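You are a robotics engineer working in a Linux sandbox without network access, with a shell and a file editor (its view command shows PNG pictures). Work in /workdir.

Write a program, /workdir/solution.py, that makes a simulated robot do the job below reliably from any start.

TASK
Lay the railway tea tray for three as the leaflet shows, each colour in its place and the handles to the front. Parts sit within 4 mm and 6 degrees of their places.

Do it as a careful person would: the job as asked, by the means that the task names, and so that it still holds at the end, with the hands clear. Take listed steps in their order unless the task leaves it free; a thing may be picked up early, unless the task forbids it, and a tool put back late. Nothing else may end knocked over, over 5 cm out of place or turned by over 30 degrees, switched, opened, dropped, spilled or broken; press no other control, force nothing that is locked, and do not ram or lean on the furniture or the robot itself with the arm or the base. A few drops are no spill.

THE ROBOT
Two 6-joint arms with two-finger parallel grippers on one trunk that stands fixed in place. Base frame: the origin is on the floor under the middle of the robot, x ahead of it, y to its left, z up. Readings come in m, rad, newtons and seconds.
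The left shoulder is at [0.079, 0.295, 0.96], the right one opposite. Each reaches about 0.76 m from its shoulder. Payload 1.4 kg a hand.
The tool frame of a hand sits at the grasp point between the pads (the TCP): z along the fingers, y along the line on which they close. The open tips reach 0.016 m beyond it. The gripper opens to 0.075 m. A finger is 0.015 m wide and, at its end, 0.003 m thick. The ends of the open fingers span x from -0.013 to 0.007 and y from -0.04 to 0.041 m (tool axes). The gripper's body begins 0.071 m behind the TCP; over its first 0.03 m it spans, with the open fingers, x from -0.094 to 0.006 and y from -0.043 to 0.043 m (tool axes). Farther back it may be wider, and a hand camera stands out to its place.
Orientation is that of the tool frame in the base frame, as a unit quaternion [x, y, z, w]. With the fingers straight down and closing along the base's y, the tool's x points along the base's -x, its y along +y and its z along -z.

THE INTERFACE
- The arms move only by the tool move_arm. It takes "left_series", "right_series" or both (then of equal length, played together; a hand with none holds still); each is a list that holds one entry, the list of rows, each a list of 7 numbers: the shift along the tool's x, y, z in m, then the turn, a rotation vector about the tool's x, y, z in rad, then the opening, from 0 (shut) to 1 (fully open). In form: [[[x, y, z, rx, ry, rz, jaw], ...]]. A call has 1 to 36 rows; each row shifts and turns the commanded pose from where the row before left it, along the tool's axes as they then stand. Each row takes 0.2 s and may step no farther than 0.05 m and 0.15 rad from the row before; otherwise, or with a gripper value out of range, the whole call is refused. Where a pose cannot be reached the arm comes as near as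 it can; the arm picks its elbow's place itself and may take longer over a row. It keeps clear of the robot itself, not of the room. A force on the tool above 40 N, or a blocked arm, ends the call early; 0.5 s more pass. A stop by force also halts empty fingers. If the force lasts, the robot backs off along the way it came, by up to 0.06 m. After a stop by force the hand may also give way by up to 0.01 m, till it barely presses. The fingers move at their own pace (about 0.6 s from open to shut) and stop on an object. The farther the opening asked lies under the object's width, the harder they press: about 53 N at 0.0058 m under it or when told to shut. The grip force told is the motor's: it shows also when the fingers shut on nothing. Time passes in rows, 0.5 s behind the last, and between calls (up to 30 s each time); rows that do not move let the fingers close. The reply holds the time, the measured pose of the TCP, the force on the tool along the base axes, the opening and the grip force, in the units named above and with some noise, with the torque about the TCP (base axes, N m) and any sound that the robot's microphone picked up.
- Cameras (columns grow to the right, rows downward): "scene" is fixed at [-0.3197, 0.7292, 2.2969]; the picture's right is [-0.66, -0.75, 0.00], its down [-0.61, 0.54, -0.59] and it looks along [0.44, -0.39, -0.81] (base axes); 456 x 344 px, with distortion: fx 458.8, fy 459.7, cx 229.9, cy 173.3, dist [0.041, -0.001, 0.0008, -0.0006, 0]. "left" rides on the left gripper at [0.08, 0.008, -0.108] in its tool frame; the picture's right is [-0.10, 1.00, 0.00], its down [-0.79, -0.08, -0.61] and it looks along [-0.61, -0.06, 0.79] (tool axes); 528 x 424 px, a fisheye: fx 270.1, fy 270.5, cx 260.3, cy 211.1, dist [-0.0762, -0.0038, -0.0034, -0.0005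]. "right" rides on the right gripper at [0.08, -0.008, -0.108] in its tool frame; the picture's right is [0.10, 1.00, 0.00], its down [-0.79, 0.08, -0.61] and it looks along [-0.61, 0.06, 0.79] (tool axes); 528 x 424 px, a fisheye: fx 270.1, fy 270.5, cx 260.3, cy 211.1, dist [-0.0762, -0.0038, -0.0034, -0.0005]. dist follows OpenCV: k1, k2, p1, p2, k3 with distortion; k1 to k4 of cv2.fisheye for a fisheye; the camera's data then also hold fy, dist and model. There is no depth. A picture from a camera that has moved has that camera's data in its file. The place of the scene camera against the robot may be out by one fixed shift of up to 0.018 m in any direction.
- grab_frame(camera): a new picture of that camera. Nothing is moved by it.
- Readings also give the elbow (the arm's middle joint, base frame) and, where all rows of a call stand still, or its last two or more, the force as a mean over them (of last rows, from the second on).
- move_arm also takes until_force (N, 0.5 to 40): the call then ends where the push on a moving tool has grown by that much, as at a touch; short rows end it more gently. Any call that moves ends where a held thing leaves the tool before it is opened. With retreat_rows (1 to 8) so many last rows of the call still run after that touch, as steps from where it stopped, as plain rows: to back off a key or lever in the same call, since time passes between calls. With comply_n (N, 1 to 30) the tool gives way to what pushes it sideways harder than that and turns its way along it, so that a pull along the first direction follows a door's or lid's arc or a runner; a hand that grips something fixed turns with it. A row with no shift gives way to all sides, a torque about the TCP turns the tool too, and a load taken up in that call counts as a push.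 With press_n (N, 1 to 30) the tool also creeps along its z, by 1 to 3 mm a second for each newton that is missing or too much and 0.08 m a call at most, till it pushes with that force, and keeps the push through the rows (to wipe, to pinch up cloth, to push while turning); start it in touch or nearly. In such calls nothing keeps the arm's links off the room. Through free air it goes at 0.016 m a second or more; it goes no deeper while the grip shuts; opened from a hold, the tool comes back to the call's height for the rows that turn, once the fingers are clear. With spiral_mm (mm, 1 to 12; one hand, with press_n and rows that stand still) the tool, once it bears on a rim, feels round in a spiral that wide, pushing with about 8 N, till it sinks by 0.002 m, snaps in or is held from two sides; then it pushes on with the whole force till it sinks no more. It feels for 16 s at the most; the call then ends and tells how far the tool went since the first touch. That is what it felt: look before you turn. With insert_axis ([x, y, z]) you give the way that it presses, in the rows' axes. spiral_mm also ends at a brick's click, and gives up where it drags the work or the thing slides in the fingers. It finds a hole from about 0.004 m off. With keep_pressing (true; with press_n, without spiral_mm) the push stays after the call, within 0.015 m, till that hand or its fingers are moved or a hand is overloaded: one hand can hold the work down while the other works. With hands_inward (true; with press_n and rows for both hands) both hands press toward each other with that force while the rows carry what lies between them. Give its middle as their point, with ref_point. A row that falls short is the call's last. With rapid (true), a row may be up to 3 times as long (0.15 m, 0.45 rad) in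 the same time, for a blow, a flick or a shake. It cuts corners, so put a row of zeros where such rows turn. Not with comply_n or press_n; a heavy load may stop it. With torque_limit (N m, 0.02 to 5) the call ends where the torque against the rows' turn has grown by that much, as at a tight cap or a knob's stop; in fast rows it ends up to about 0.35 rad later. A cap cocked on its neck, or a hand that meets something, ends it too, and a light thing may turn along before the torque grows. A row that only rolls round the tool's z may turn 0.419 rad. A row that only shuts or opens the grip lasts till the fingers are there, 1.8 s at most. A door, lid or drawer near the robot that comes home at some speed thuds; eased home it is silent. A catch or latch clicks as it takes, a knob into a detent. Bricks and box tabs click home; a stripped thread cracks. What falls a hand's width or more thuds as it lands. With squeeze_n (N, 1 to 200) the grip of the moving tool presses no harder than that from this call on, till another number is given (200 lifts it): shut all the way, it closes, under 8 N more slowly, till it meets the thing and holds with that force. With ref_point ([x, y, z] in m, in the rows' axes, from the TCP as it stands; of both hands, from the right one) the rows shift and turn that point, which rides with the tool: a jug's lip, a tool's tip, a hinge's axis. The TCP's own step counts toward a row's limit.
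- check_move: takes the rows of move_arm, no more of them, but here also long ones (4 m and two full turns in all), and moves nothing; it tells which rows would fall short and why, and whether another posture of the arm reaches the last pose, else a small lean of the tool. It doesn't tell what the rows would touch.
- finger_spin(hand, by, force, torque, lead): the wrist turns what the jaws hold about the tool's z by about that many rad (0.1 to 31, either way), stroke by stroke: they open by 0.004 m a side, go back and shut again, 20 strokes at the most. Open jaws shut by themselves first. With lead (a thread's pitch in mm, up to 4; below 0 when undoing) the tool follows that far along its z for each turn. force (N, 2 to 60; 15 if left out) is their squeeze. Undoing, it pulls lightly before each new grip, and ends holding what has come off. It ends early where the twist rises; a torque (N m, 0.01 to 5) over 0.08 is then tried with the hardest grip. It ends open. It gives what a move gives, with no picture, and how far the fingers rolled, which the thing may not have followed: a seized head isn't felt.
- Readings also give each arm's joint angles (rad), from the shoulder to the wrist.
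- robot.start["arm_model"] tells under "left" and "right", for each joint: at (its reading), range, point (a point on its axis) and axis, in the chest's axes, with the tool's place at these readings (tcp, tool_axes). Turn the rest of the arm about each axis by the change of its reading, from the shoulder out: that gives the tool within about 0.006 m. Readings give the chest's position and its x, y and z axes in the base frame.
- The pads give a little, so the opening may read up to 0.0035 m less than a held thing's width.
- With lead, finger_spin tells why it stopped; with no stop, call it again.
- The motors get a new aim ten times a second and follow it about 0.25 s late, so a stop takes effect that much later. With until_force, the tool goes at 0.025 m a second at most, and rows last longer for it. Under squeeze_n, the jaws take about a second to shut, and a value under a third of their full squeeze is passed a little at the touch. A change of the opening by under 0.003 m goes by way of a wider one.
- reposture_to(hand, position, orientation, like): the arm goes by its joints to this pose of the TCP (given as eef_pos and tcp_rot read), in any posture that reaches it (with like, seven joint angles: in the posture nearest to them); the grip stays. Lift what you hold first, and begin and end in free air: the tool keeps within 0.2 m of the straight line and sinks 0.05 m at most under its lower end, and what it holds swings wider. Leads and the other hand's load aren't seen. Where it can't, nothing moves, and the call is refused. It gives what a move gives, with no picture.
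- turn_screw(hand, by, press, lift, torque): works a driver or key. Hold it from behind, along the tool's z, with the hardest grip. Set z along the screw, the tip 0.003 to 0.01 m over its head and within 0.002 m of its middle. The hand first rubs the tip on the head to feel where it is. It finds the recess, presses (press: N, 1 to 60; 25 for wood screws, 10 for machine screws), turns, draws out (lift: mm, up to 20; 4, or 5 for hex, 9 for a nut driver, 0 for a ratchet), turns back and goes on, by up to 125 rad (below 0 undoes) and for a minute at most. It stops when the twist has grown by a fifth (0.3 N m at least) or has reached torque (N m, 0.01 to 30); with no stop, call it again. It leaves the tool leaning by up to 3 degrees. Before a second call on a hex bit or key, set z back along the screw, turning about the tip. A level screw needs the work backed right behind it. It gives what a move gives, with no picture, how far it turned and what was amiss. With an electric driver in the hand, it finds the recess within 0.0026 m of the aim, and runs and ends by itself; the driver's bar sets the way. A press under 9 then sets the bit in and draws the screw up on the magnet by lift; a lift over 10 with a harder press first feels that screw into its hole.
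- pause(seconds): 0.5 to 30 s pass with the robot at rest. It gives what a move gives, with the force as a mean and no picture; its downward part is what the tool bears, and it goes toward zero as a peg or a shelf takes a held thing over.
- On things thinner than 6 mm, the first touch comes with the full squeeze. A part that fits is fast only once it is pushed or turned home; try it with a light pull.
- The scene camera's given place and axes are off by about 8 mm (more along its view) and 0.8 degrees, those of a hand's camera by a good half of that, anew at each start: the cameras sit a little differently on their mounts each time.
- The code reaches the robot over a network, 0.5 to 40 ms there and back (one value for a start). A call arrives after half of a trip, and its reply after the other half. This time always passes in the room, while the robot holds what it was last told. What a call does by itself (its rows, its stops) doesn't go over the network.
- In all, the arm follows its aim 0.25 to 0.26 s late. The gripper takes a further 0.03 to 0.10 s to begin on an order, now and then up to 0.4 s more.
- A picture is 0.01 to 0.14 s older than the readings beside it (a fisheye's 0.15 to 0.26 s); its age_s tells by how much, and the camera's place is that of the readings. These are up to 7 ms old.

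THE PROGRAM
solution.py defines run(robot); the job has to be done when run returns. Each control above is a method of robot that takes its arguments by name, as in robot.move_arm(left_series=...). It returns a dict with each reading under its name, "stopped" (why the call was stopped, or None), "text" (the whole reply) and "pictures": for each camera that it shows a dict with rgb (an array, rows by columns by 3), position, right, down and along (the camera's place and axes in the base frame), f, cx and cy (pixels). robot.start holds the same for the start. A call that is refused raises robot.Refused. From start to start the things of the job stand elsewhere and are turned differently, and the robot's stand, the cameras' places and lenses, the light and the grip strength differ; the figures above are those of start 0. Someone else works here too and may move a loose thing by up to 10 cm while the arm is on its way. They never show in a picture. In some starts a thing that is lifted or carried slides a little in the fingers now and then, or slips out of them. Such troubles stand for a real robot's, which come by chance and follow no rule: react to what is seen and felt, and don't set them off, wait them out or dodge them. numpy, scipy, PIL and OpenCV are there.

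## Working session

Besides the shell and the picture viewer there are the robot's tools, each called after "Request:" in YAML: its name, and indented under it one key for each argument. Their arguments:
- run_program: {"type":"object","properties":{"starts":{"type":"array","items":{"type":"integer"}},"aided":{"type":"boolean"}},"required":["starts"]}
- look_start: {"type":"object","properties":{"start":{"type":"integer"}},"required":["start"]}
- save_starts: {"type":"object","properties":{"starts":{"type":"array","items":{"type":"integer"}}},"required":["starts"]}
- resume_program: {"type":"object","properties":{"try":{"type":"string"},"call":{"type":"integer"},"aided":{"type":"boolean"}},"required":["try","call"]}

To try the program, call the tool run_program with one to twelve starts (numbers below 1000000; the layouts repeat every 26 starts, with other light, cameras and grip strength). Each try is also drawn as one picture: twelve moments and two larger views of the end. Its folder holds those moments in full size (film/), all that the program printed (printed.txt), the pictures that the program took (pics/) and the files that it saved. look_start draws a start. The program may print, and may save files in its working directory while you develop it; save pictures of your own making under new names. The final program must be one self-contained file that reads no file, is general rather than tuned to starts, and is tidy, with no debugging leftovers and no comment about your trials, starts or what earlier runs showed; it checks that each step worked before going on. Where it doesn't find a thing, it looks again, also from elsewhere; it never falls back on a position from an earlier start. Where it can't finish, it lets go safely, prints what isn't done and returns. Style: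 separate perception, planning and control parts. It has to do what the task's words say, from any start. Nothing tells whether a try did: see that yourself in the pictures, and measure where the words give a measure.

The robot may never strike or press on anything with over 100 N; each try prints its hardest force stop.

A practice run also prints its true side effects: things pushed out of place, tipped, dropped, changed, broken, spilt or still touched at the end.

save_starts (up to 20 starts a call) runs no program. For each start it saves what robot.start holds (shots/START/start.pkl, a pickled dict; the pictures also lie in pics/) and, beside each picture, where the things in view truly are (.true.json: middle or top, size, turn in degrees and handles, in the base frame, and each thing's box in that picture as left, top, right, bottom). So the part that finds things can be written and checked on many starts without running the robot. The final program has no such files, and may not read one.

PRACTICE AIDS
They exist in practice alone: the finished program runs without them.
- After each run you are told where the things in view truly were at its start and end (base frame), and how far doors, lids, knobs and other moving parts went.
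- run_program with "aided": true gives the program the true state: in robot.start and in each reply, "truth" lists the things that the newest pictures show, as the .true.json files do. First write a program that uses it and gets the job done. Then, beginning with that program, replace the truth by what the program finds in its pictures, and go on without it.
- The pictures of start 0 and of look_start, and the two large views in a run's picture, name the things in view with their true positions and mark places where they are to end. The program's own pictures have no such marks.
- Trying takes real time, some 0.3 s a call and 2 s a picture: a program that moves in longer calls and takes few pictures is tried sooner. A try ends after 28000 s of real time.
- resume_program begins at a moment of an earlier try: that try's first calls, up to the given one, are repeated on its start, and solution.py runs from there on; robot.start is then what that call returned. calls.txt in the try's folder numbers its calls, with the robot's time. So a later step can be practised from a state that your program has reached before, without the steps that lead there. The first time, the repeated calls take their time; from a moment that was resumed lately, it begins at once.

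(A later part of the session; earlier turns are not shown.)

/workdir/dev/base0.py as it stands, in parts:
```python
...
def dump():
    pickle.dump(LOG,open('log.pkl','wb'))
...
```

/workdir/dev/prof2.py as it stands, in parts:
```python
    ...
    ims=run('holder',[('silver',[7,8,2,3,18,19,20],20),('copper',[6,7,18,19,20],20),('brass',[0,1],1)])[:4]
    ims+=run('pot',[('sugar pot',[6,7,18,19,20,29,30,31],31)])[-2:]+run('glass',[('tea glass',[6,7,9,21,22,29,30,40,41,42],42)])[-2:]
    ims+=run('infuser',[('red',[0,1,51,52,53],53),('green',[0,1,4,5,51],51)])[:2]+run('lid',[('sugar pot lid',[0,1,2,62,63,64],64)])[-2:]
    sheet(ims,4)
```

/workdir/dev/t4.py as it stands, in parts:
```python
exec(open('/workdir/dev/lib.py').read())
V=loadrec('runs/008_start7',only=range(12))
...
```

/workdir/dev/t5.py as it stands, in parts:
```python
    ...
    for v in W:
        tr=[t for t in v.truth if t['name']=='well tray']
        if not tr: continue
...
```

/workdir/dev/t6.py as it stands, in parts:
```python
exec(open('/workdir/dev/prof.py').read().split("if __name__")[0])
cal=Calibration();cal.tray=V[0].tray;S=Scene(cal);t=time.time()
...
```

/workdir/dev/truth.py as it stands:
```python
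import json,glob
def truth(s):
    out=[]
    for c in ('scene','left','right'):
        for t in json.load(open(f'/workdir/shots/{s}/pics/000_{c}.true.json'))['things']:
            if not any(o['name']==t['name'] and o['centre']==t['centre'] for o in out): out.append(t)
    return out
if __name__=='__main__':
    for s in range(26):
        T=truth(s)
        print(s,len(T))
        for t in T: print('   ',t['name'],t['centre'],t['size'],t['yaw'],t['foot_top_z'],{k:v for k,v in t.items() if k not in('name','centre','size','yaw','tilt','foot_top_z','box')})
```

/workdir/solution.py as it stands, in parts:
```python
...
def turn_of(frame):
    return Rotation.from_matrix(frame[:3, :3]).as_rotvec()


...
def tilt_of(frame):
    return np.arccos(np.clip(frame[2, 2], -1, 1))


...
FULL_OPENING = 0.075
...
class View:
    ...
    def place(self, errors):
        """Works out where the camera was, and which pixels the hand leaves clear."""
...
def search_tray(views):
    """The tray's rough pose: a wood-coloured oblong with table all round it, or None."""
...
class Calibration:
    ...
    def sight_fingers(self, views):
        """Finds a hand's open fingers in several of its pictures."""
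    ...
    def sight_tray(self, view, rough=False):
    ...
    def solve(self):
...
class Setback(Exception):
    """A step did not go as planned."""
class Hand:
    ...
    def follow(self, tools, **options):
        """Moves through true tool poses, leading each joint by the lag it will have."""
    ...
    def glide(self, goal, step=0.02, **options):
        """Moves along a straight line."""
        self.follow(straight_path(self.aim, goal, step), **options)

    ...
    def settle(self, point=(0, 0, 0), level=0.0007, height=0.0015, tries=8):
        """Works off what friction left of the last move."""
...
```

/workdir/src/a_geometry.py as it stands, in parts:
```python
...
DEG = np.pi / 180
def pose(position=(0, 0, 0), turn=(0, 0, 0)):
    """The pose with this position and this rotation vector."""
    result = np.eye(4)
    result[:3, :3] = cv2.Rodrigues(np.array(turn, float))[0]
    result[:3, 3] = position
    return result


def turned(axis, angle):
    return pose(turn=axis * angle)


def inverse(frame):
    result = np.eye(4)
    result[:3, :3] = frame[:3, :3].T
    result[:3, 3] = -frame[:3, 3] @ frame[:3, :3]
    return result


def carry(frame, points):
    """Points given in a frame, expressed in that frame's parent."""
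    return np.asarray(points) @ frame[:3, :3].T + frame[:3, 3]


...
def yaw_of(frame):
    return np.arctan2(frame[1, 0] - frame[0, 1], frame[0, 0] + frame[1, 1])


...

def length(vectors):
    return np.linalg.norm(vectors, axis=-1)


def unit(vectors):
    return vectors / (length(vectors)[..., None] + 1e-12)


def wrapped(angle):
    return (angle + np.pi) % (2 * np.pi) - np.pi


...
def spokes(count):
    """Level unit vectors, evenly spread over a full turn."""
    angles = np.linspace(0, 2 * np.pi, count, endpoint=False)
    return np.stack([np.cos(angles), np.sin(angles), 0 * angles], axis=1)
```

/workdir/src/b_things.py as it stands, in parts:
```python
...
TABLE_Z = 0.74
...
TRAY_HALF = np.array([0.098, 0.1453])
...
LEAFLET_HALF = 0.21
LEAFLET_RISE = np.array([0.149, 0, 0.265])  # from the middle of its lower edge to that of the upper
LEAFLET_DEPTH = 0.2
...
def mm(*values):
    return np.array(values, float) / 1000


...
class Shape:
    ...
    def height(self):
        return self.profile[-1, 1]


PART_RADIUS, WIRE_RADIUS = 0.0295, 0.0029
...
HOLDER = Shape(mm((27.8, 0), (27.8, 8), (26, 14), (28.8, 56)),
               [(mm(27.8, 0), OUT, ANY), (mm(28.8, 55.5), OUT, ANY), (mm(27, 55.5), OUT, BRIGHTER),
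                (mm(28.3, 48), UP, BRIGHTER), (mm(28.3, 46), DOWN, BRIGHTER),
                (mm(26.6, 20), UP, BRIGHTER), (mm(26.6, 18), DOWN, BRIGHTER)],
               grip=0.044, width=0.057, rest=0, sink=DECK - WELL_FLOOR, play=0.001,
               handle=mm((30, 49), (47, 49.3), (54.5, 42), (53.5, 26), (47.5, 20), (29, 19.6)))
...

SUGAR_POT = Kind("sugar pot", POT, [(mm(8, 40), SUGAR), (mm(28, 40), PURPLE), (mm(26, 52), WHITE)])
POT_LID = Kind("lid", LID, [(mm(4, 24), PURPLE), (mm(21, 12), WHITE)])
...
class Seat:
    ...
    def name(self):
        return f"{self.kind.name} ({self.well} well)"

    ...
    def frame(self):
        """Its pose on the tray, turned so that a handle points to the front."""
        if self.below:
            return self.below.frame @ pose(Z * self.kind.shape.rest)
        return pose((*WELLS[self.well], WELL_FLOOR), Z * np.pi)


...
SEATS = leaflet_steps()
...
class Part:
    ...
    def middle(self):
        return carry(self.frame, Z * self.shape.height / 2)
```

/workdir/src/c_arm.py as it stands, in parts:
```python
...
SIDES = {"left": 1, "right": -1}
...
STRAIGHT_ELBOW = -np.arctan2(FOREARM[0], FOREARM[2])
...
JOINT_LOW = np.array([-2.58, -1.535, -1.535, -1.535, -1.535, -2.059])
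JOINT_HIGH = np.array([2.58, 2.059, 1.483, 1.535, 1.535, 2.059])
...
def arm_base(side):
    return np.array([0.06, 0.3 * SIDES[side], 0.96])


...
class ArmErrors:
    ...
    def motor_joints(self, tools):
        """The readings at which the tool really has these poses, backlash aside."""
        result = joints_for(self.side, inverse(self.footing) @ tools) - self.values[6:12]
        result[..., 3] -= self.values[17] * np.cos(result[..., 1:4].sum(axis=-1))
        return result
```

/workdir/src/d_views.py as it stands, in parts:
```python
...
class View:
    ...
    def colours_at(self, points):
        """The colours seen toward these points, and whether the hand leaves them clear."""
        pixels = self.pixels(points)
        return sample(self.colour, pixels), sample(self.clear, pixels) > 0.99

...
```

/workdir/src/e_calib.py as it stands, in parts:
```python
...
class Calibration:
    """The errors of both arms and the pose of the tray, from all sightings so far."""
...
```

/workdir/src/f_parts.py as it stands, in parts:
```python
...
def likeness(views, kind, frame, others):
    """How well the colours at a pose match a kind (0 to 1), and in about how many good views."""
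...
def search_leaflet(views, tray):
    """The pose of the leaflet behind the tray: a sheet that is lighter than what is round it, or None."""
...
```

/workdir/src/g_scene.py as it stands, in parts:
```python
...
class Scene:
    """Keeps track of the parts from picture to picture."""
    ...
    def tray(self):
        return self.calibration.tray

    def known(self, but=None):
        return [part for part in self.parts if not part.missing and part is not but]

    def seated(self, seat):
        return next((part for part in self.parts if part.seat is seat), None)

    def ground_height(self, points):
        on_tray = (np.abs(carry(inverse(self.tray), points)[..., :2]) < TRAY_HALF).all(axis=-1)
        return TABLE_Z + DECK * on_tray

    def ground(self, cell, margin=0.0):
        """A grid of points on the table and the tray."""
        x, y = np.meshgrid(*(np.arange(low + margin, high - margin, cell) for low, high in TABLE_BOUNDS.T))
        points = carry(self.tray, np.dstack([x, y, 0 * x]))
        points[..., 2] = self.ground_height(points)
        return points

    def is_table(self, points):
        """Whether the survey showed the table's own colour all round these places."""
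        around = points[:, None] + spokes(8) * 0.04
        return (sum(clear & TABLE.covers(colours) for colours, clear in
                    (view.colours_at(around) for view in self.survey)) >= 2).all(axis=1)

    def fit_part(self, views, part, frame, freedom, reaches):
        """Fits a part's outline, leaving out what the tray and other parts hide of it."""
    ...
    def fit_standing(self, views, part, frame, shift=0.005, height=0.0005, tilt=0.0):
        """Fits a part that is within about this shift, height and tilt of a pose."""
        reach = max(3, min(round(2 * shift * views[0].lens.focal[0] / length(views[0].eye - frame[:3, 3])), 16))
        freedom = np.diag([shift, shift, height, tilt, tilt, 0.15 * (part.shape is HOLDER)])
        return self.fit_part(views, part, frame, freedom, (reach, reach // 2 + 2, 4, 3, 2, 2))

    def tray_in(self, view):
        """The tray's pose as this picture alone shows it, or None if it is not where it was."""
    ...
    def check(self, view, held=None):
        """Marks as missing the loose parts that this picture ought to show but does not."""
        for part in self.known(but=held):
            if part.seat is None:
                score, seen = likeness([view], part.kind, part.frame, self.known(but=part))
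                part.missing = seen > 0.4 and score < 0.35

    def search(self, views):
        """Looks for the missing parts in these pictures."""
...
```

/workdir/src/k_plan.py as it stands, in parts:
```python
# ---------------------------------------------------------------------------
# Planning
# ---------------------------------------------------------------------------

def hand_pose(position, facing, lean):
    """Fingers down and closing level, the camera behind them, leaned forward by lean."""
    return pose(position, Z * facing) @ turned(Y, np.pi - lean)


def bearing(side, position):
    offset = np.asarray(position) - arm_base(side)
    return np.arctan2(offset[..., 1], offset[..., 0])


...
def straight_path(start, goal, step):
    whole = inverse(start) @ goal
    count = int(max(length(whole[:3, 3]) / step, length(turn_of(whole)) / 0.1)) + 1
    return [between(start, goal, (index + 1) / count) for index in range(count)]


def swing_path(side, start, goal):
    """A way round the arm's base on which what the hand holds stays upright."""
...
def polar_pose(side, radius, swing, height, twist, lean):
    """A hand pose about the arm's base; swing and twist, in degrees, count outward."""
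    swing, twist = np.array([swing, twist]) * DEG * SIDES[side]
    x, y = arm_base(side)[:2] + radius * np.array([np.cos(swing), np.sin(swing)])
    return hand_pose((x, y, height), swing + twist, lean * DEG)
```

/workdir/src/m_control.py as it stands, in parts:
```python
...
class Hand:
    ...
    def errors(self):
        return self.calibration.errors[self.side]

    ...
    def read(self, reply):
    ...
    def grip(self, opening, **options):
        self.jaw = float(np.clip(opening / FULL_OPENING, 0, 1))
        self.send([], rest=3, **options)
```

```bash
cd /workdir && sed -i 's/\[(mm(8, 40), SUGAR), (mm(28, 40), PURPLE), (mm(26, 52), WHITE)\]/[(mm(7, 46), SUGAR), (mm(26, 52), WHITE), (mm(28, 22), WHITE)]/' src/b_things.py && python - <<'EOF'
p='/workdir/src/k_plan.py';s=open(p).read()
s=s.replace('''# Planning
''','''# Planning: hand poses and the ways between them
''')
s=s.rstrip('\n')+'''


def lifted(tool, height):
    return pose(Z * height) @ tool


def drawn_in(side, tool, radius):
    """The pose moved toward the arm's base till it is within this radius of it."""
    offset = (tool[:3, 3] - arm_base(side)) * [1, 1, 0]
    return pose(unit(offset) * min(0, radius - length(offset))) @ tool


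# Balls (x, y, z, radius) that fill the open hand, its camera and the wrist, in the tool frame.
HAND_BALLS = mm((0, 39, 11, 5), (0, 41, -3, 7), (0, 43, -20, 8), (-20, 40, -20, 7), (-3, 52, -52, 12),
                (-26, 46, -45, 10), (-48, 42, -55, 8), (-10, 20, -88, 18), (-45, 20, -88, 18), (-78, 25, -88, 18),
                (-25, 48, -85, 16), (-44, 0, -130, 38), (30, 0, -118, 14), (60, 0, -115, 14), (86, 7, -116, 22),
                (-44, 35, -175, 38), (-85, 0, -175, 38))
HAND_BALLS = np.unique(np.vstack([HAND_BALLS, HAND_BALLS * [1, -1, 1, 1]]), axis=0)
SHELF_FRONT, SHELF_TOP = 0.168, 0.895  # the plate that the arms stand on
PARKED = (0.26, 35, 1.04, 0, 10)
CRUISE = TABLE_Z + 0.15  # the height of a carried part's foot


def box_gap(points, low, high):
    beyond = np.maximum(low - points, points - high)
    return length(np.maximum(beyond, 0)) + np.minimum(beyond.max(axis=-1), 0)


class Obstacles:
    """Distances to what stands on the table, one part aside."""

    def __init__(self, scene, but=None):
        self.tray, self.leaflet = scene.tray, scene.leaflet
        posts = []
        for part in scene.parts:
            if part is not but and part.frame is not None:
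                posts.append([*carry(part.frame, Z * part.shape.height), PART_RADIUS])
                if part.shape is HOLDER:
                    posts.append([*carry(part.frame, mm(48, 0, 52)), 0.01])
        self.posts = np.reshape(posts, (-1, 4))

    def gap(self, points):
        gap = box_gap(carry(inverse(self.tray), points), [*-TRAY_HALF, -1], [*TRAY_HALF, 0.026])
        for x, y, top, radius in self.posts:
            aside, above = np.hypot(points[..., 0] - x, points[..., 1] - y) - radius, points[..., 2] - top
            gap = np.minimum(gap, np.where((aside > 0) & (above > 0), np.hypot(aside, above), np.maximum(aside, above)))
        if self.leaflet is None:
            local, half = carry(inverse(self.tray), points) - X * 0.11, LEAFLET_HALF + 0.1
        else:
            local, half = carry(inverse(self.leaflet), points), LEAFLET_HALF
        stand = box_gap(local, [0, -half, -1], [LEAFLET_DEPTH, half, LEAFLET_RISE[2]])
        return np.minimum(gap, np.maximum(stand, local @ np.cross(unit(LEAFLET_RISE), Y)) - 0.005)

    def hand_gap(self, side, tools):
        """How near a hand at these poses comes to anything, the robot and its parked hand included."""
        balls = np.einsum("...ij,nj->...ni", tools[..., :3, :3], HAND_BALLS[:, :3]) + tools[..., None, :3, 3]
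        mirrored = balls * [1, -SIDES[side], 1]
        gaps = [self.gap(balls), balls[..., 2] - TABLE_Z + 0.005,
                box_gap(balls, [-1, -0.42, 0], [SHELF_FRONT, 0.42, SHELF_TOP]) - 0.01,
                box_gap(mirrored, [-1, 0.24, 0.9], [0.16, 0.6, 2]), box_gap(mirrored, [0, 0.34, 1.0], [0.4, 0.6, 2])]
        return (np.min(gaps, axis=0) - HAND_BALLS[:, 3]).min(axis=-1)


def slack(errors, tools):
    """How far, in rad, the arm stays from its joints' ends and from a straight elbow."""
    joints = errors.motor_joints(tools)
    ends = np.minimum(joints - JOINT_LOW, JOINT_HIGH - joints).min(axis=-1)
    return np.nan_to_num(np.minimum(ends, (joints[..., 2] - STRAIGHT_ELBOW) / 3), nan=-1)


def perch(errors, tool, height):
    """A pose above this one that the arm can reach at that height."""
    above = lifted(tool, max(0, height - tool[2, 3]))
    outward = unit((above[:3, 3] - arm_base(errors.side)) * [1, 1, 0])
    options = np.array([pose(outward * way) @ above for way in mm(0, -10, -20, -30, -40)])
    return options[np.minimum(slack(errors, options), 0.12).argmax()]


def route(errors, start, goal, obstacles, load=None):
    """A clear way between two poses, drawn in or raised as need be; load is the foot of a held part."""
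    side = errors.side
    for rise, radius in itertools.product((0, 0.05, 0.1), (1, 0.65, 0.58, 0.52, 0.46, 0.4, 0.33)):
        stops = [start, *(lifted(drawn_in(side, end, radius), rise) for end in (start, goal)), goal]
        path = [tool for first, last in itertools.pairwise(stops) if not np.allclose(first, last)
                for tool in swing_path(side, first, last)] or [goal]
        tools = np.array([start, *path])
        gaps = obstacles.hand_gap(side, tools)
        if load is not None:
            feet = (tools @ [*load, 1])[:, None, :3] + spokes(8) * PART_RADIUS
            gaps = np.minimum(gaps, obstacles.gap(feet).min(axis=1))
        if slack(errors, tools[1:]).min() > 0.03 and gaps.min() > min(0.025, gaps[0], gaps[-1]) - 0.004:
            return path
    return None


def viewpoints(errors, place, obstacles):
    """Hand poses from which the camera has a good look at a place, the best first, with their costs."""
    tools, costs = [], []
    for twist, lean, slant, way in itertools.product((0, -30, 30, -60, 60), range(-10, 51, 10), (12, 22), (0.26, 0.33, 0.42)):
        tool = hand_pose((0, 0, 0), bearing(errors.side, place) + twist * DEG, lean * DEG)
        sight = (tool @ turned(Y, -slant * DEG))[:3, 2]
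        tools.append(pose(place - sight * way - (tool @ errors.mount)[:3, 3]) @ tool)
        costs.append(10 * way + abs(lean + slant - 35) / 25 + abs(twist) / 100 + (slant < 20) / 4)
    tools = np.array(tools)
    good = (slack(errors, tools) > 0.12) & (obstacles.hand_gap(errors.side, tools) > 0.03) & (tools[:, 2, 3] > CRUISE + 0.01)
    return [(costs[index], tools[index]) for index in np.argsort(costs) if good[index]]


# ---------------------------------------------------------------------------
# Planning: which hand takes a part how, and where it puts it
# ---------------------------------------------------------------------------

FACINGS = np.arange(0, 360, 10) * DEG
LEANS = np.array([-20, -10, 0, 10, 20, 30, 38, 46, 54, 62, 69, 75]) * DEG
GRIPS = np.array([[hand_pose((0, 0, 0), facing, lean) for lean in LEANS] for facing in FACINGS])
CLEAR_OF_HANDLE = np.abs(np.sin(FACINGS))[:, None] < np.where(LEANS < 50 * DEG, 0.7, 0.4)
RELAY_COST = 2.0


@dataclass
class Transfer:
    side: str
    grip: np.ndarray  # the tool's pose in the part's frame
    goal: np.ndarray  # the part's pose when it is put down
    cost: float
    final: bool = True  # or else it is set down on the table to be gripped anew


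def grip_costs(errors, shape, frame, obstacles=None):
    """For each facing and lean, how awkward it is to hold a part that stands at this pose."""
    tools = frame @ pose(Z * shape.grip) @ GRIPS
    inward = unit((arm_base(errors.side) - frame[:3, 3]) * [1, 1, 0])
    room = np.min([slack(errors, pose(shift) @ tools) for shift in
                   (0 * Z, Z * (0.03 if frame[2, 3] < TABLE_Z + 0.005 else shape.sink + 0.02),
                    Z * (CRUISE - frame[2, 3]) + inward * 0.03)], axis=0)
    good = room > 0.06
    twist = wrapped(FACINGS + yaw_of(frame) - bearing(errors.side, frame[:3, 3]))[:, None]
    costs = ((LEANS - 15 * DEG) / (35 * DEG)) ** 2 + 0.3 * twist ** 2 + 3 * np.exp(-np.abs(room) / 0.12)
    if obstacles and good.any():
        gaps = obstacles.hand_gap(errors.side, tools[good])
        costs[good] += np.where(gaps > 0.004, 4 * np.exp(-np.abs(gaps) / 0.008), np.inf)
    return np.where(good, costs, np.inf)


def handle_costs(shape):
    if shape is not HOLDER:
        return 0
    return np.where(CLEAR_OF_HANDLE, np.sin(FACINGS)[:, None] ** 2, np.inf)


def by_turn(costs):
    """Grip costs for each turn of the part about its axis, from those of the unturned part."""
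    return np.array([np.roll(costs, -turn, axis=0) for turn in range(len(FACINGS))])


def cheapest(costs, shape, goal, final):
    """The best transfer in a table of costs by hand, turn at the goal, facing and lean."""
    side, turn, facing, lean = np.unravel_index(costs.argmin(), costs.shape)
    return Transfer(list(SIDES)[side], pose(Z * shape.grip) @ GRIPS[facing, lean],
                    goal @ turned(Z, FACINGS[turn]), costs.min(), final)


def plan_transfer(scene, part, seat):
    """The next move of a part: to its seat, or to a free spot from which it gets there. None if neither."""
    shape, obstacles = part.shape, Obstacles(scene, but=part)
    arms = [scene.calibration.errors[side] for side in SIDES]
    goal = scene.tray @ seat.frame
    taking = np.array([[grip_costs(arm, shape, upright(part.frame), obstacles) + handle_costs(shape)] for arm in arms])
    seating = np.array([1.5 * by_turn(grip_costs(arm, shape, goal, obstacles)) for arm in arms])
    if shape is HOLDER:
        seating = seating[:, :1]
    best = cheapest(taking + seating, shape, goal, True)
    onward = seating.min(axis=1, keepdims=True) + handle_costs(shape)

    def by_way_of(spot, spot_obstacles):
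        there = np.array([by_turn(grip_costs(arm, shape, pose(spot), spot_obstacles)) for arm in arms])
        rest = (there + onward).min(axis=(0, 2, 3))[:, None, None] + RELAY_COST
        return cheapest(taking + there + rest, shape, pose(spot), False)

    if best.cost > taking.min() + onward.min() + RELAY_COST:
        spots = scene.ground(0.025, margin=0.05).reshape(-1, 3)
        spots = spots[(obstacles.gap(spots) > (0.072 if shape is HOLDER else 0.055)) & (spots[:, 0] < 0.65)]
        for hope in sorted((by_way_of(spot, None) for spot in spots[scene.is_table(spots)]), key=lambda plan: plan.cost):
            if hope.cost < best.cost:
                best = min(best, by_way_of(hope.goal[:3, 3], obstacles), key=lambda plan: plan.cost)
    return best if np.isfinite(best.cost) else None


'''
open(p,'w').write(s)
p='/workdir/src/a_geometry.py';s=open(p).read()
s=s.replace('''def length(vectors):''','''def upright(frame):
    return pose(frame[:3, 3], Z * yaw_of(frame))


def length(vectors):''')
open(p,'w').write(s)
EOF
cat > dev/layouts.py <<'EOF'
exec(open('/workdir/dev/lib.py').read())
sys.path.insert(0,'/workdir/dev')
from truth import truth
import os
KINDS={s.kind.name:s.kind for s in SEATS}
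def kind_of(n): return KINDS.get(n.replace(' glass holder',' holder').replace(' tea infuser',' infuser').replace('tea glass','glass').replace('sugar pot lid','lid'))
def true_frame(t):
    f=pose([*t['centre'][:2],t['foot_top_z'][0]],Z*(t['yaw']-90)*DEG)
    return f@pose(-X*.0145) if 'holder' in t['name'] else f@turned(Z,np.pi)@pose(-X*.0965) if t['name']=='leaflet' else f@turned(Z,np.pi)
def layout(s):
    f=f'/workdir/dev/lay/{s}.json'
    return json.load(open(f)) if os.path.exists(f) else truth(s)
def scene_of(T):
    cal=Calibration();cal.tray=true_frame([t for t in T if t['name']=='well tray'][0]);S=Scene(cal);S.is_table=lambda p:np.ones(len(p),bool)
    for t in T:
        if t['name']=='leaflet': S.leaflet=true_frame(t)
        p=next((p for p in S.parts if p.missing and p.kind is kind_of(t['name'])),None)
        if p: p.frame,p.missing=true_frame(t),False
    if S.leaflet is None: S.leaflet=cal.tray@pose(X*.16)
    return S
def dry(S):
    out=[];cal=S.calibration
    for seat in SEATS:
        ps=[p for p in S.known() if p.kind is seat.kind and p.seat is None];txt=''
        if not ps: continue
        for k in range(4):
            pl=[(plan_transfer(S,p,seat),p) for p in ps];pl=[x for x in pl if x[0]]
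            if not pl: txt+='NONE';break
            t,p=min(pl,key=lambda x:x[0].cost);ps=[p];E=cal.errors[t.side];O=Obstacles(S,p)
            a,b=upright(p.frame)@t.grip,t.goal@t.grip;h=CRUISE+p.shape.grip;park=polar_pose(t.side,*PARKED)
            vp=viewpoints(E,p.middle,Obstacles(S))
            ok=[bool(vp) and route(E,park,vp[0][1],O) is not None,bool(vp) and route(E,vp[0][1],perch(E,a,CRUISE+.02),O) is not None,route(E,perch(E,a,h),perch(E,b,h),O,inverse(t.grip)[:3,3]) is not None,route(E,perch(E,b,h),park,O) is not None]
            txt+='%s%d(%.0f)%s'%(t.side[0].upper(),round(np.arctan2(-t.grip[2,0],-t.grip[2,2])/DEG),t.cost,'' if all(ok) else 'ROUTE'+str([int(o) for o in ok]));p.frame=t.goal
            if t.final: p.seat=seat;break
        out.append(seat.kind.name[:3]+':'+txt)
    return ' '.join(out)
if __name__=='__main__':
    for s in map(int,sys.argv[1:]) if len(sys.argv)>1 else range(26):
        t=time.time();print(s,dry(scene_of(layout(s))),'%.0fs'%(time.time()-t),flush=True)
EOF
export OMP_NUM_THREADS=1 OPENBLAS_NUM_THREADS=1; python dev/layouts.py $(seq 0 12) > /tmp/a.txt & python dev/layouts.py $(seq 13 25) > /tmp/b.txt; wait; cat /tmp/a.txt /tmp/b.txt
```

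```text
0 sug:R30(3) lid:R38(4) sil:R30(5) bra:L20(5)R30(2) cop:R20(3) gla:L30(1) gla:R30(2) gla:L54(5) gre:L30(4) bla:R62(8) red:L20(6)R20(4) 4s
1 sug:L30(3) lid:L46(4) sil:R38(3) bra:L20(2) cop:R20(5)L20(2) gla:L30(1) gla:R30(2) gla:L75(11) gre:L20(4) bla:R30(4) red:R30(4) 5s
2 sug:R30(3) lid:L30(3) sil:R20(4)L20(2) bra:L20(2) cop:R20(2) gla:L30(2) gla:R30(2) gla:L30(2) gre:L20(4) bla:R30(4) red:L30(4) 1s
3 sug:R30(3) lid:L38(4) sil:L0(4) bra:L20(2) cop:R20(2) gla:L20(1) gla:L20(1) gla:R30(2) gre:L38(5) bla:R30(4) red:L30(4) 1s
4 sug:R20(3) lid:R20(3) sil:NONE bra:L10(5) cop:R10(4) gla:R20(0) gla:L20(1) gla:L46(4) gre:L20(4) bla:R0(7) red:L30(4) 3s
5 sug:R30(3) lid:L38(4) sil:L20(2) bra:L30(2) cop:R30(3) gla:L30(2) gla:L46(4) gla:R62(6) gre:L20(4) bla:R30(4) red:L38(5) 2s
6 sug:R30(3) lid:L30(3) sil:L20(2) bra:L20(2) cop:R20(2) gla:L20(1) gla:R20(1) gla:L38(3) gre:L20(4) bla:R30(4) red:L38(5) 1s
7 sug:R30(3) lid:R38(4) sil:R20(5)L30(2) bra:L20(2) cop:R20(2) gla:L20(1) gla:R30(2) gla:L38(3) gre:L30(4) bla:R54(8) red:L38(5) 1s
13 sug:R30(3) lid:L30(3) sil:R30(6)L20(2) bra:L20(5)L20(2) cop:L20(3) gla:L20(1) gla:R30(2) gla:L38(3) gre:L20(4) bla:R30(4) red:R20(4) 2s
14 sug:R30(3) lid:R46(4) sil:R30(3) bra:L30(3) cop:R20(2) gla:L30(2) gla:R30(1) gla:L46(4) gre:L30(4) bla:R30(4) red:L46(6) 1s
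15 sug:R20(3) lid:L30(3) sil:R30(3) bra:L20(2) cop:R20(2) gla:L30(2) gla:R20(2) gla:L38(2) gre:L20(4) bla:R30(4) red:L30(4) 0s
16 sug:R20(3) lid:R38(3) sil:R38(6)R20(2) bra:R30(2) cop:R20(2) gla:R30(1) gla:R30(1) gla:L38(4)R20(1) gre:L30(4) bla:R20(4) red:L30(6)R20(4) 3s
17 sug:R30(3) lid:L46(5) sil:R20(4)L20(2) bra:L20(5)R20(2) cop:R20(1) gla:R20(1) gla:L30(2) gla:L46(4) gre:L20(4) bla:R46(6) red:L20(6)R20(4) 5sTraceback (most recent call last):
  File "/workdir/dev/layouts.py", line 39, in <module>
    t=time.time();print(s,dry(scene_of(layout(s))),'%.0fs'%(time.time()-t),flush=True)
                              ~~~~~~~~^^^^^^^^^^^
  File "/workdir/dev/layouts.py", line 14, in scene_of
    cal=Calibration();cal.tray=true_frame([t for t in T if t['name']=='well tray'][0]);S=Scene(cal);S.is_table=lambda p:np.ones(len(p),bool)
                                          ~~~~~~~~~~~~~~~~~~~~~~~~~~~~~~~~~~~~~~~~^^^
IndexError: list index out of range
Traceback (most recent call last):
  File "/workdir/dev/layouts.py", line 39, in <module>
    t=time.time();print(s,dry(scene_of(layout(s))),'%.0fs'%(time.time()-t),flush=True)
                              ~~~~~~~~^^^^^^^^^^^
  File "/workdir/dev/layouts.py", line 14, in scene_of
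    cal=Calibration();cal.tray=true_frame([t for t in T if t['name']=='well tray'][0]);S=Scene(cal);S.is_table=lambda p:np.ones(len(p),bool)
                                          ~~~~~~~~~~~~~~~~~~~~~~~~~~~~~~~~~~~~~~~~^^^
IndexError: list index out of range
```

```bash
cd /workdir && python - <<'EOF'
p='/workdir/src/k_plan.py';s=open(p).read()
s=s.replace('''    """Distances to what stands on the table, one part aside."""

    def __init__(self, scene, but=None):''','''    """Distances to what stands on the table, some parts aside."""

    def __init__(self, scene, but=()):''').replace("if part is not but and part.frame is not None:","if part not in but and part.frame is not None:")
s=s.replace('''    shape, obstacles = part.shape, Obstacles(scene, but=part)
''','''    shape, obstacles = part.shape, Obstacles(scene, but=scene.stack_at(part.frame) + [part])
''').replace('''    seating = np.array([1.5 * by_turn(grip_costs(arm, shape, goal, obstacles)) for arm in arms])
''','''    beside_goal = Obstacles(scene, but=scene.stack_at(goal) + [part])
    seating = np.array([1.5 * by_turn(grip_costs(arm, shape, goal, beside_goal)) for arm in arms])
''')
open(p,'w').write(s)
p='/workdir/src/g_scene.py';s=open(p).read()
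s=s.replace('''    def ground_height(self''','''    def stack_at(self, frame):
        return [part for part in self.parts if part.seat and length((part.frame - frame)[:2, 3]) < 0.02]

    def ground_height(self''')
open(p,'w').write(s)
EOF
sed -i 's/O=Obstacles(S,p)/O=Obstacles(S,[p])/' dev/layouts.py
cat > dev/t7.py <<'EOF'
exec(open('/workdir/dev/layouts.py').read().split("if __name__")[0])
S=scene_of(layout(4));p=S.parts[2];print(p.frame[:3,3],yaw_of(p.frame)/DEG,[(q.kind.name,q.frame[:2,3]) for q in S.known() if length(q.middle-p.middle)<.2])
for s in SIDES:
  E=S.calibration.errors[s];T=p.frame@pose(Z*.044)@GRIPS;O=Obstacles(S,[p])
  for f in range(36):
    if slack(E,T[f]).max()>.06 and O.hand_gap(s,T[f])[slack(E,T[f])>.06].max()>-.01: print(s,f*10,CLEAR_OF_HANDLE[f,0],slack(E,T[f])[:7],(O.hand_gap(s,T[f])*1e3).round()[:7],grip_costs(E,HOLDER,p.frame,O)[f,:7].round())
EOF
python dev/t7.py
```

```text
[ 0.21 -0.17  0.74] -83.0 [('silver holder', array([ 0.21, -0.17])), ('black infuser', array([ 0.24, -0.32]))]
left 100 False [0.18 0.21 0.23 0.24 0.24 0.23 0.21] [  -4.  -14.  -27.  -44.  -63.  -86. -105.] [inf inf inf inf inf inf inf]
left 110 False [0.27 0.27 0.26 0.24 0.21 0.16 0.  ] [  -4.  -14.  -27.  -44.  -63.  -86. -105.] [inf inf inf inf inf inf inf]
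left 120 False [ 0.33  0.3   0.24  0.18  0.11 -0.09 -1.  ] [  -3.  -14.  -27.  -44.  -63.  -86. -101.] [inf inf inf inf inf inf inf]
left 130 False [ 0.15  0.11  0.06  0.   -0.07 -1.   -1.  ] [ -2. -14. -27. -44. -63. -81. -86.] [inf inf inf inf inf inf inf]
left 270 False [ 0.28  0.28  0.26  0.24  0.2   0.13 -1.  ] [-83. -66. -51. -39. -28.  -8.   9.] [inf inf inf inf inf inf inf]
left 280 False [0.2  0.23 0.24 0.24 0.23 0.21 0.19] [-83. -66. -51. -39. -30. -11.   5.] [inf inf inf inf inf inf inf]
left 290 False [0.07 0.16 0.21 0.24 0.26 0.27 0.27] [-83. -66. -51. -39. -30. -13.   1.] [inf inf inf inf inf inf inf]
left 300 False [-1.    0.05  0.17  0.24  0.28  0.31  0.33] [-79. -66. -51. -39. -30. -15.  -2.] [inf inf inf inf inf inf inf]
left 310 False [-1.   -1.    0.14  0.24  0.3   0.35  0.39] [-71. -63. -51. -39. -30. -15.  -5.] [inf inf inf inf inf inf inf]
left 320 True [-1.   -1.    0.09  0.24  0.32  0.38  0.43] [-59. -53. -45. -36. -26. -15.  -9.] [inf inf inf inf inf inf inf]
left 330 True [-1.   -1.   -1.    0.23  0.33  0.41  0.46] [-51. -41. -35. -29. -22. -16. -13.] [inf inf inf inf inf inf inf]
right 30 True [0.53 0.47 0.44 0.44 0.36 0.19 0.04] [ -5. -14. -27. -44. -63. -71. -75.] [inf inf inf inf inf inf inf]
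right 40 True [0.6  0.53 0.47 0.44 0.43 0.38 0.23] [ -2. -14. -27. -44. -63. -86. -92.] [inf inf inf inf inf inf inf]
right 50 False [0.67 0.58 0.5  0.44 0.4  0.38 0.39] [  -3.  -14.  -27.  -44.  -63.  -86. -105.] [inf inf inf inf inf inf inf]
right 60 False [0.69 0.63 0.53 0.44 0.37 0.33 0.31] [  -4.  -14.  -27.  -44.  -63.  -86. -105.] [inf inf inf inf inf inf inf]
right 70 False [0.67 0.67 0.55 0.44 0.35 0.27 0.22] [  -4.  -14.  -27.  -44.  -63.  -86. -105.] [inf inf inf inf inf inf inf]
right 80 False [0.66 0.7  0.57 0.44 0.32 0.22 0.15] [  -4.  -14.  -27.  -44.  -63.  -86. -105.] [inf inf inf inf inf inf inf]
right 90 False [0.64 0.69 0.59 0.44 0.31 0.18 0.08] [  -4.  -14.  -27.  -44.  -63.  -86. -105.] [inf inf inf inf inf inf inf]
right 100 False [0.63 0.69 0.6  0.44 0.29 0.14 0.03] [  -4.  -14.  -27.  -44.  -63.  -86. -105.] [inf inf inf inf inf inf inf]
right 110 False [ 0.63  0.68  0.61  0.44  0.28  0.12 -0.01] [  -4.  -14.  -27.  -44.  -63.  -86. -105.] [inf inf inf inf inf inf inf]
right 120 False [ 0.63  0.68  0.61  0.44  0.28  0.11 -0.02] [  -3.  -14.  -27.  -44.  -63.  -86. -101.] [inf inf inf inf inf inf inf]
right 130 False [ 0.63  0.68  0.61  0.44  0.28  0.12 -0.02] [ -2. -14. -27. -44. -63. -81. -86.] [inf inf inf inf inf inf inf]
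right 140 True [0.63 0.68 0.6  0.44 0.29 0.13 0.01] [ -8. -13. -27. -44. -57. -64. -67.] [inf inf inf inf inf inf inf]
right 210 True [0.56 0.5  0.46 0.44 0.44 0.28 0.12] [-64. -57. -49. -39. -28. -15.  -8.] [inf inf inf inf inf inf inf]
```

```bash
cd /workdir && python - <<'EOF'
p='/workdir/src/k_plan.py';s=open(p).read()
s=s.replace("LEANS = np.array([-20,","LEANS = np.array([-38, -30, -20,")
s=s.replace('''    if shape is HOLDER:
        seating = seating[:, :1]
''','''    seating[..., LEANS < -15 * DEG] += RELAY_COST  # the camera would not see the part's foot
    if shape is HOLDER:
        seating = seating[:, :1]
''')
open(p,'w').write(s)
EOF
cat > src/p_job.py <<'EOF'
# ---------------------------------------------------------------------------
# The job
# ---------------------------------------------------------------------------

class Job:
    # Radius, swing, height, twist and lean of the hand for the first pictures.
    SURVEY = [(0.27, 35, 1.04, 0, 5), (0.25, -10, 1.04, 0, -5), (0.3, -55, 1.04, 10, 5), (0.38, -30, 1.05, 0, 25),
              (0.42, -8, 1.06, 0, 35), (0.44, 8, 1.04, 0, 22), (0.44, 30, 1.04, -10, 20)]
    ATTEMPTS = 8

    def __init__(self, robot):
        self.calibration = Calibration()
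        self.hands = {side: Hand(robot, side, self.calibration) for side in SIDES}
        self.scene = Scene(self.calibration)
        self.hand = self.hands["left"]  # the one that is at work; the other is parked
        self.held, self.in_hand = None, None

    # Moving about

    def use(self, side):
        if side != self.hand.side:
            self.park()
            self.hand = self.hands[side]

    def park(self):
        self.travel(polar_pose(self.hand.side, *PARKED))

    def travel(self, goal):
        load = self.in_hand[:3, 3] if self.held else None
        path = route(self.hand.errors, self.hand.aim, goal, Obstacles(self.scene, but=[self.held]), load)
        if path is None:
            raise Setback(f"the {self.hand.side} hand has no clear way")
        self.hand.follow(path, rest=2)

    def rise(self, straight):
        """Goes up by so much, and on to the height at which it is safe to travel."""
        hand = self.hand
        clear = lifted(hand.aim, straight)
        above = perch(hand.errors, clear, CRUISE + (self.held.shape.grip if self.held else 0.02))
        hand.follow(straight_path(hand.aim, clear, 0.012) + straight_path(clear, above, 0.025), rest=2)

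    # Looking

    def look(self):
        view = self.hand.look()
        if self.held:
            self.held.frame = view.tool @ self.in_hand
        self.scene.check(view, self.held)
        return view

    def survey(self):
        """Takes pictures of the whole table, calibrates the arms and finds the things."""
        calibration, scene = self.calibration, self.scene

        def look_from(hand, *polar):
            hand.follow(swing_path(hand.side, hand.aim, polar_pose(hand.side, *polar)), rest=2)
            return hand.look()

        first = {side: look_from(hand, *PARKED) for side, hand in self.hands.items()}
        for side, hand in self.hands.items():
            views = [first[side], *(look_from(hand, *polar) for polar in self.SURVEY[1:])]
            hand.follow(swing_path(side, hand.aim, polar_pose(side, *PARKED)))
            calibration.sight_fingers(views)
            scene.survey += views
        calibration.tray = search_tray(scene.survey)
        if calibration.tray is None or not sum(calibration.sight_tray(view, rough=True) for view in scene.survey):
            raise Setback("the tray is not to be seen")
        calibration.solve()
        for side, hand in self.hands.items():
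            swing = bearing(side, scene.tray[:3, 3]) / DEG * SIDES[side]
            radius = min(length((scene.tray[:3, 3] - arm_base(side))[:2]), 0.52)
            scene.survey += [look_from(hand, radius - 0.04, swing + 15, 0.93, -55, 20),
                             look_from(hand, radius, swing, 0.92, 0, 30),
                             look_from(hand, radius - 0.05, swing - 10, 0.95, 45, 15)]
            hand.follow(swing_path(side, hand.aim, polar_pose(side, *PARKED)))
        calibration.solve()
        for view in scene.survey:
            view.place(calibration.errors[view.side])
        behind = carry(scene.tray, [0.23, 0, 0.13]) + spokes(12)[:, ::-1] * [0, 0.2, 0.12]
        scene.leaflet = search_leaflet(sorted(scene.survey, key=lambda view: -view.colours_at(behind)[1].sum())[:5], scene.tray)
        scene.search(scene.survey)

    def look_at(self, place, side=None, choice=0):
        obstacles = Obstacles(self.scene)
        options = [(cost + (name != self.hand.side) / 2, name, tool) for name in ([side] if side else SIDES)
                   for cost, tool in viewpoints(self.calibration.errors[name], place, obstacles)]
        if not options:
            return None
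        _, side, tool = sorted(options, key=lambda option: option[0])[choice % len(options)]
        self.use(side)
        self.travel(tool)
        return self.look()

    def find(self, part, thorough):
        """Looks for a missing part: first about where it was, then all over the table."""
        rounds = []
        if part.frame is not None:
            last = np.array([*part.middle[:2], TABLE_Z + 0.03])
            rounds += [[last], last + spokes(4) * 0.08]
        if thorough:
            rounds += self.scene.ground(0.22, margin=0.1)[:, :3].tolist()
        views = []
        for places in rounds:
            if part.missing:
                views += filter(None, (self.look_at(np.array(place)) for place in places))
                self.scene.search(views[-8:])

    # Taking and putting

    def take(self, part, transfer):
        self.use(transfer.side)
        hand, shape = self.hand, part.shape
        self.look_at(part.middle, transfer.side)
        if part.missing:
            raise Setback(f"the {part.kind.name} is no longer where it was")
        over = shape.height - shape.grip + 0.032
        hover = lifted(upright(part.frame) @ transfer.grip, over)
        self.travel(perch(hand.errors, hover, CRUISE + 0.02))
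        hand.glide(hover, rest=2)
        grip = self.aim_at(part, transfer)
        hand.glide(lifted(grip, over - 0.005))
        hand.glide(grip, 0.008, until_force=20)
        grip = self.aim_at(part, transfer)
        hand.glide(grip)
        hand.settle(level=0.0012, tries=3)
        hand.grip(0, squeeze_n=SQUEEZE)
        log('opening', hand.opening * 1e3, hand.miss((0, 0, 0)) * 1e3)
        if abs(hand.opening - shape.width) > 0.004:
            raise Setback(f"the fingers did not close on the {part.kind.name}")
        self.held, self.in_hand = part, inverse(transfer.grip)
        self.measure_held()
        self.rise(0.03 if part.frame[2, 3] < TABLE_Z + 0.005 else shape.sink + 0.02)
        self.measure_held()

    def aim_at(self, part, transfer):
        """Looks at a part from close by, and gives the tool's pose for gripping it."""
        view = self.look()
        fit = self.scene.fit_standing([view], part, part.frame, 0.004, 0.003, 0.02)
        log('aim', (fit.frame - part.frame)[:3, 3] * 1e3, 'share %.2f' % fit.share, np.array(likeness([view], part.kind, fit.frame, [])) * 100)
        if part.missing or fit.share < 0.4:
            part.missing = True
            raise Setback(f"the {part.kind.name} is no longer where it was")
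        part.frame = fit.frame
        return upright(fit.frame) @ transfer.grip

    def measure_held(self):
        """Takes a picture and finds how the held part lies in the fingers."""
        part, view = self.held, self.look()
        if abs(self.hand.opening - part.shape.width) > 0.008:
            raise Setback(f"the {part.kind.name} has slipped out of the fingers")
        axes, pivot = self.in_hand[:3, :3], inverse(self.in_hand)[:3, 3]
        turns = [axes[0] * 0.02, axes[1] * 0.08, axes[2] * 0.02, Z * 0.05 * (part.shape is HOLDER)]
        freedom = np.array([[*axis * shift, 0, 0, 0] for axis, shift in zip(axes, mm(3, 0.5, 3))]
                           + [[*np.cross(pivot, turn), *turn] for turn in turns]).T
        fit = self.scene.fit_part([view], part, part.frame, freedom, (10, 6, 4, 3, 2, 2))
        log('held', (inverse(view.tool) @ fit.frame)[:3, 3] * 1e3, 'change', (fit.frame - part.frame)[:3, 3] * 1e3, 'axis', fit.frame[:2, 2] / DEG, 'share %.2f' % fit.share)
        if fit.share > 0.35:
            part.frame, self.in_hand = fit.frame, inverse(view.tool) @ fit.frame
        return view

    def holding_at(self, frame):
        """The tool's pose that gives the held part this pose."""
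        return frame @ inverse(self.in_hand)

    def bring(self, goal):
        """Carries the held part to above this pose."""
        self.travel(perch(self.hand.errors, self.holding_at(goal), CRUISE + self.held.shape.grip))
        return self.measure_held()

    def set_down(self, goal):
        hand = self.hand
        self.bring(goal)
        hand.glide(lifted(self.holding_at(goal), 0.012), rest=2)
        self.measure_held()
        hand.glide(lifted(self.holding_at(goal), -0.0015), 0.003)
        self.let_go()

    def let_go(self):
        self.held.frame = self.hand.tool @ self.in_hand
        self.hand.grip(FULL_OPENING)
        self.held = None

    def insert(self, seat, goal):
        hand, shape, scene = self.hand, self.held.shape, self.scene
        if seat.below:
            below = scene.seated(seat.below)
            goal = pose((carry(below.frame, Z * below.shape.height) - goal[:3, 3]) * [1, 1, 0]) @ goal
        self.bring(goal)
        hand.glide(lifted(self.holding_at(goal), shape.sink + 0.02), rest=2)
        tilt = np.eye(4)
        if shape.play < 0.002:
            ahead = unit(np.cross(hand.aim[:3, 1], Z)) @ goal[:3, :3]
            tilt = pose(ahead * 0.0008 + Z * 0.002, np.cross(ahead, Z) * 4 * DEG)
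        for attempt in range(6):
            view = self.measure_held()
            tray = scene.tray_in(view)
            if tray is None:
                raise Setback("the tray is not where it was")
            target = tray @ inverse(scene.tray) @ goal
            log('tray', (target - goal)[:3, 3] * 1e3)
            foot = self.in_hand[:3, 3]
            hand.glide(lifted(self.holding_at(target @ tilt), shape.sink + 0.003), 0.004)
            log('hover', hand.miss(foot) * 1e3)
            hand.settle(foot, level=max(0.0008, shape.play / 3))
            log('settled', hand.miss(foot) * 1e3)
            hand.glide(self.holding_at(target @ tilt), 0.0015 if shape.play < 0.002 else 0.005, until_force=15)
            log('down', (carry(hand.tool, foot) - target[:3, 3]) * 1e3, hand.force)
            hand.glide(lifted(self.holding_at(target), -0.001), 0.001)
            miss = carry(hand.tool, foot) - target[:3, 3]
            log('home', miss * 1e3, hand.force)
            view = self.measure_held()
            log('seen', (self.held.frame - target)[:3, 3] * 1e3)
            if miss[2] < 0.003:
                break
            hand.glide(lifted(self.holding_at(target), shape.sink + 0.012), 0.005, rest=2)
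        self.let_go()

    def confirm(self, part, seat):
        """Looks whether a part that has been let go sits in its seat."""
        scene, view = self.scene, self.hand.look()
        fit = scene.fit_standing([view], part, part.frame, 0.003, 0.003, 0.04)
        tray = scene.tray_in(view)
        if fit.share < 0.35 or tray is None:
            part.missing = True
            raise Setback(f"the {part.kind.name} is not to be seen in its place")
        part.frame = scene.tray @ inverse(tray) @ fit.frame
        off = inverse(scene.tray @ seat.frame) @ part.frame
        log('confirm', (part.frame - scene.tray @ seat.frame)[:3, 3] * 1e3, turn_of(off) / DEG, 'share %.2f' % fit.share)
        if length(off[:2, 3]) > 0.0035 or abs(off[2, 3]) > 0.005 or tilt_of(off) > 4 * DEG:
            raise Setback(f"the {part.kind.name} does not sit right")
        part.seat = seat

    def fill(self, seat):
        """Makes one move toward getting a part into this seat."""
        scene = self.scene
        parts = [part for part in scene.parts if part.kind is seat.kind and part.seat is None]
        for part in scene.parts:
            if part.missing:
                log('missing', part.kind.name)
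                self.find(part, thorough=part in parts)
        plans = [(plan_transfer(scene, part, seat), part) for part in parts if not part.missing]
        if not plans:
            raise Setback(f"the {seat.kind.name} is not to be found")
        transfer, part = min(plans, key=lambda plan: plan[0].cost if plan[0] else np.inf)
        if transfer is None:
            raise Setback(f"the {seat.kind.name} cannot be reached")
        log('=====', seat.name, transfer.side, 'lean %.0f' % (np.arctan2(-transfer.grip[2, 0], -transfer.grip[2, 2]) / DEG), 'cost %.1f' % transfer.cost, transfer.final, part.frame[:2, 3] * 1e3, transfer.goal[:2, 3] * 1e3)
        self.take(part, transfer)
        if transfer.final:
            self.insert(seat, transfer.goal)
        else:
            self.set_down(transfer.goal)
        self.hand.glide(lifted(self.hand.tool, 0.045), 0.012, rest=2)
        if transfer.final:
            self.confirm(part, seat)
        self.rise(0)

    def recover(self):
        if self.held:
            self.held.missing = True
            self.held = None
        self.hand.grip(FULL_OPENING)
        self.rise(0.03)

    def run(self):
        self.survey()
        for seat in SEATS:
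            for _ in range(self.ATTEMPTS):
                if self.scene.seated(seat) or (seat.below and not self.scene.seated(seat.below)):
                    break
                try:
                    self.fill(seat)
                except Setback as setback:
                    print(f"{seat.name}: {setback}")
                    self.recover()
        self.park()


SQUEEZE = 25


def run(robot):
    Job(robot).run()
EOF
cat > dev/rec.py <<'EOF'


# ---- development recorder ----
import pickle as _pk, time as _time, builtins as _bi
_REC=[];_MOV=[];_ST={'t':0,'n':0}
def log(*a): _bi.print('[%4.0f #%d v%d]'%(_ST['t'],_ST['n'],len(_REC)-1),*a,file=open('log.txt','a'))
def print(*a): log('PRINT',*a)
np.set_printoptions(precision=1,suppress=True,linewidth=200)
class _Robot:
    def __init__(s,r): s.r=r;s.start=r.start;s.Refused=r.Refused;s.truth=r.start.get('truth')
    def __getattr__(s,n):
        def f(**k):
            r=getattr(s.r,n)(**k);s.last=r;_ST['n']+=1;_ST['t']=r.get('time_s',_ST['t']);s.truth=r.get('truth',s.truth)
            x=[l for l in r['text'].split('\n') if not l.startswith(('left_','right_','chest','time_s','taken','left joints allow','right joints allow'))]
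            if x or r['stopped']: log('REPLY',r['stopped'],x)
            return r
        return f
_look=Hand.look
def _look2(self):
    v=_look(self);v.number=len(_REC);J=_ST.get('job')
    st=None if J is None else dict(parts=[(None if p.frame is None else p.frame.copy(),p.missing,SEATS.index(p.seat) if p.seat else None) for p in J.scene.parts],held=J.scene.parts.index(J.held) if J.held else None,in_hand=J.in_hand,leaflet=J.scene.leaflet,nsurvey=len(J.scene.survey))
    _REC.append(dict(side=self.side,rgb=cv2.imencode('.png',self.robot.last['pictures'][self.side]['rgb'])[1],joints=v.joints,heading=v.heading,opening=v.opening,errors=self.errors.values,tray=self.calibration.tray,truth=self.robot.last.get('truth'),tag=_ST.get('tag'),t=_ST['t'],state=st,call=_ST['n']))
    return v
Hand.look=_look2
_send=Hand.send
def _send2(self,commands,*a,**k):
    d=dict(side=self.side,q0=self.joints,c0=self.command,cs=np.array(commands),opening=self.opening,opt=k)
    try: return _send(self,commands,*a,**k)
    finally: _MOV.append(dict(d,q1=self.joints,n=_ST['n'],force=self.force))
Hand.send=_send2
_init=Job.__init__
def _init2(self,r): _init(self,r);_ST['job']=self
Job.__init__=_init2
_run=run
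def run(robot):
    t=_time.process_time()
    try: _run(_Robot(robot))
    finally: log('END cpu %.0f'%(_time.process_time()-t));_pk.dump(_REC,open('rec.pkl','wb'));_pk.dump(_MOV,open('mov.pkl','wb'))
EOF
cat > dev/build.sh <<'EOF'
#!/bin/bash
# build.sh [extra files]: development build with the recorder
cd /workdir && cat src/*.py "$@" dev/rec.py > solution.py && python -c "import ast;ast.parse(open('solution.py').read())"
EOF
chmod +x dev/build.sh; sed -i 's/ATTEMPTS = 8/ATTEMPTS = 3/' src/p_job.py; dev/build.sh
```

```text
(no output)
```

Request:
run_program:
  starts: [6]
  aided: true

```text
start 6: the program crashed; ended at 5 s after 4 calls; force stops 0; side effects: none; picture: runs/009_start6/film.png
truly, at the start (base frame, m): silver glass holder middle [0.282, 0.105, 0.768], turned -159.0 degrees; tea glass middle [0.632, 0.463, 0.786], turned 166.0 degrees; green tea infuser middle [0.395, 0.365, 0.773], turned 78.0 degrees; brass glass holder middle [0.288, -0.018, 0.768], turned -118.0 degrees; tea glass middle [0.489, 0.352, 0.786], turned -17.0 degrees; black tea infuser middle [0.597, -0.231, 0.773], turned -142.0 degrees; copper glass holder middle [0.348, -0.3, 0.768], turned -154.0 degrees; tea glass middle [0.499, -0.353, 0.786], turned -121.0 degrees; red tea infuser middle [0.596, 0.204, 0.773], turned -153.0 degrees; sugar pot middle [0.495, -0.228, 0.766], turned -88.0 degrees; sugar pot lid middle [0.337, 0.26, 0.756], turned -137.0 degrees; well tray middle [0.47, 0.0, 0.753], turned -90.0 degrees
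truly, at the end (base frame, m): silver glass holder middle [0.282, 0.105, 0.768], turned -159.0 degrees; tea glass middle [0.632, 0.463, 0.786], turned 166.0 degrees; green tea infuser middle [0.395, 0.365, 0.773], turned 78.0 degrees; brass glass holder middle [0.288, -0.018, 0.768], turned -118.0 degrees; tea glass middle [0.489, 0.352, 0.786], turned -17.0 degrees; black tea infuser middle [0.597, -0.231, 0.773], turned -142.0 degrees; copper glass holder middle [0.348, -0.3, 0.768], turned -154.0 degrees; tea glass middle [0.499, -0.353, 0.786], turned -121.0 degrees; red tea infuser middle [0.596, 0.204, 0.773], turned -153.0 degrees; sugar pot middle [0.495, -0.228, 0.766], turned -88.0 degrees; sugar pot lid middle [0.337, 0.26, 0.756], turned -137.0 degrees
Traceback (most recent call last):
  File "solution.py", line 1575, in run
    try: _run(_Robot(robot))
         ~~~~^^^^^^^^^^^^^^^
  File "solution.py", line 1538, in run
    Job(robot).run()
    ~~~~~~~~~~~~~~^^
  File "solution.py", line 1521, in run
    self.survey()
    ~~~~~~~~~~~^^
  File "solution.py", line 1316, in survey
    views = [first[side], *(look_from(hand, *polar) for polar in self.SURVEY[1:])]
            ^^^^^^^^^^^^^^^^^^^^^^^^^^^^^^^^^^^^^^^^^^^^^^^^^^^^^^^^^^^^^^^^^^^^^^
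  File "solution.py", line 1316, in <genexpr>
    views = [first[side], *(look_from(hand, *polar) for polar in self.SURVEY[1:])]
                            ~~~~~~~~~^^^^^^^^^^^^^^
  File "solution.py", line 1311, in look_from
    hand.follow(swing_path(hand.side, hand.aim, polar_pose(hand.side, *polar)), rest=2)
    ~~~~~~~~~~~^^^^^^^^^^^^^^^^^^^^^^^^^^^^^^^^^^^^^^^^^^^^^^^^^^^^^^^^^^^^^^^^^^^^^^^^
  File "solution.py", line 1221, in follow
    raise Setback(f"a pose is out of the {self.side} arm's reach")
<run_path>.Setback: a pose is out of the left arm's reach
```

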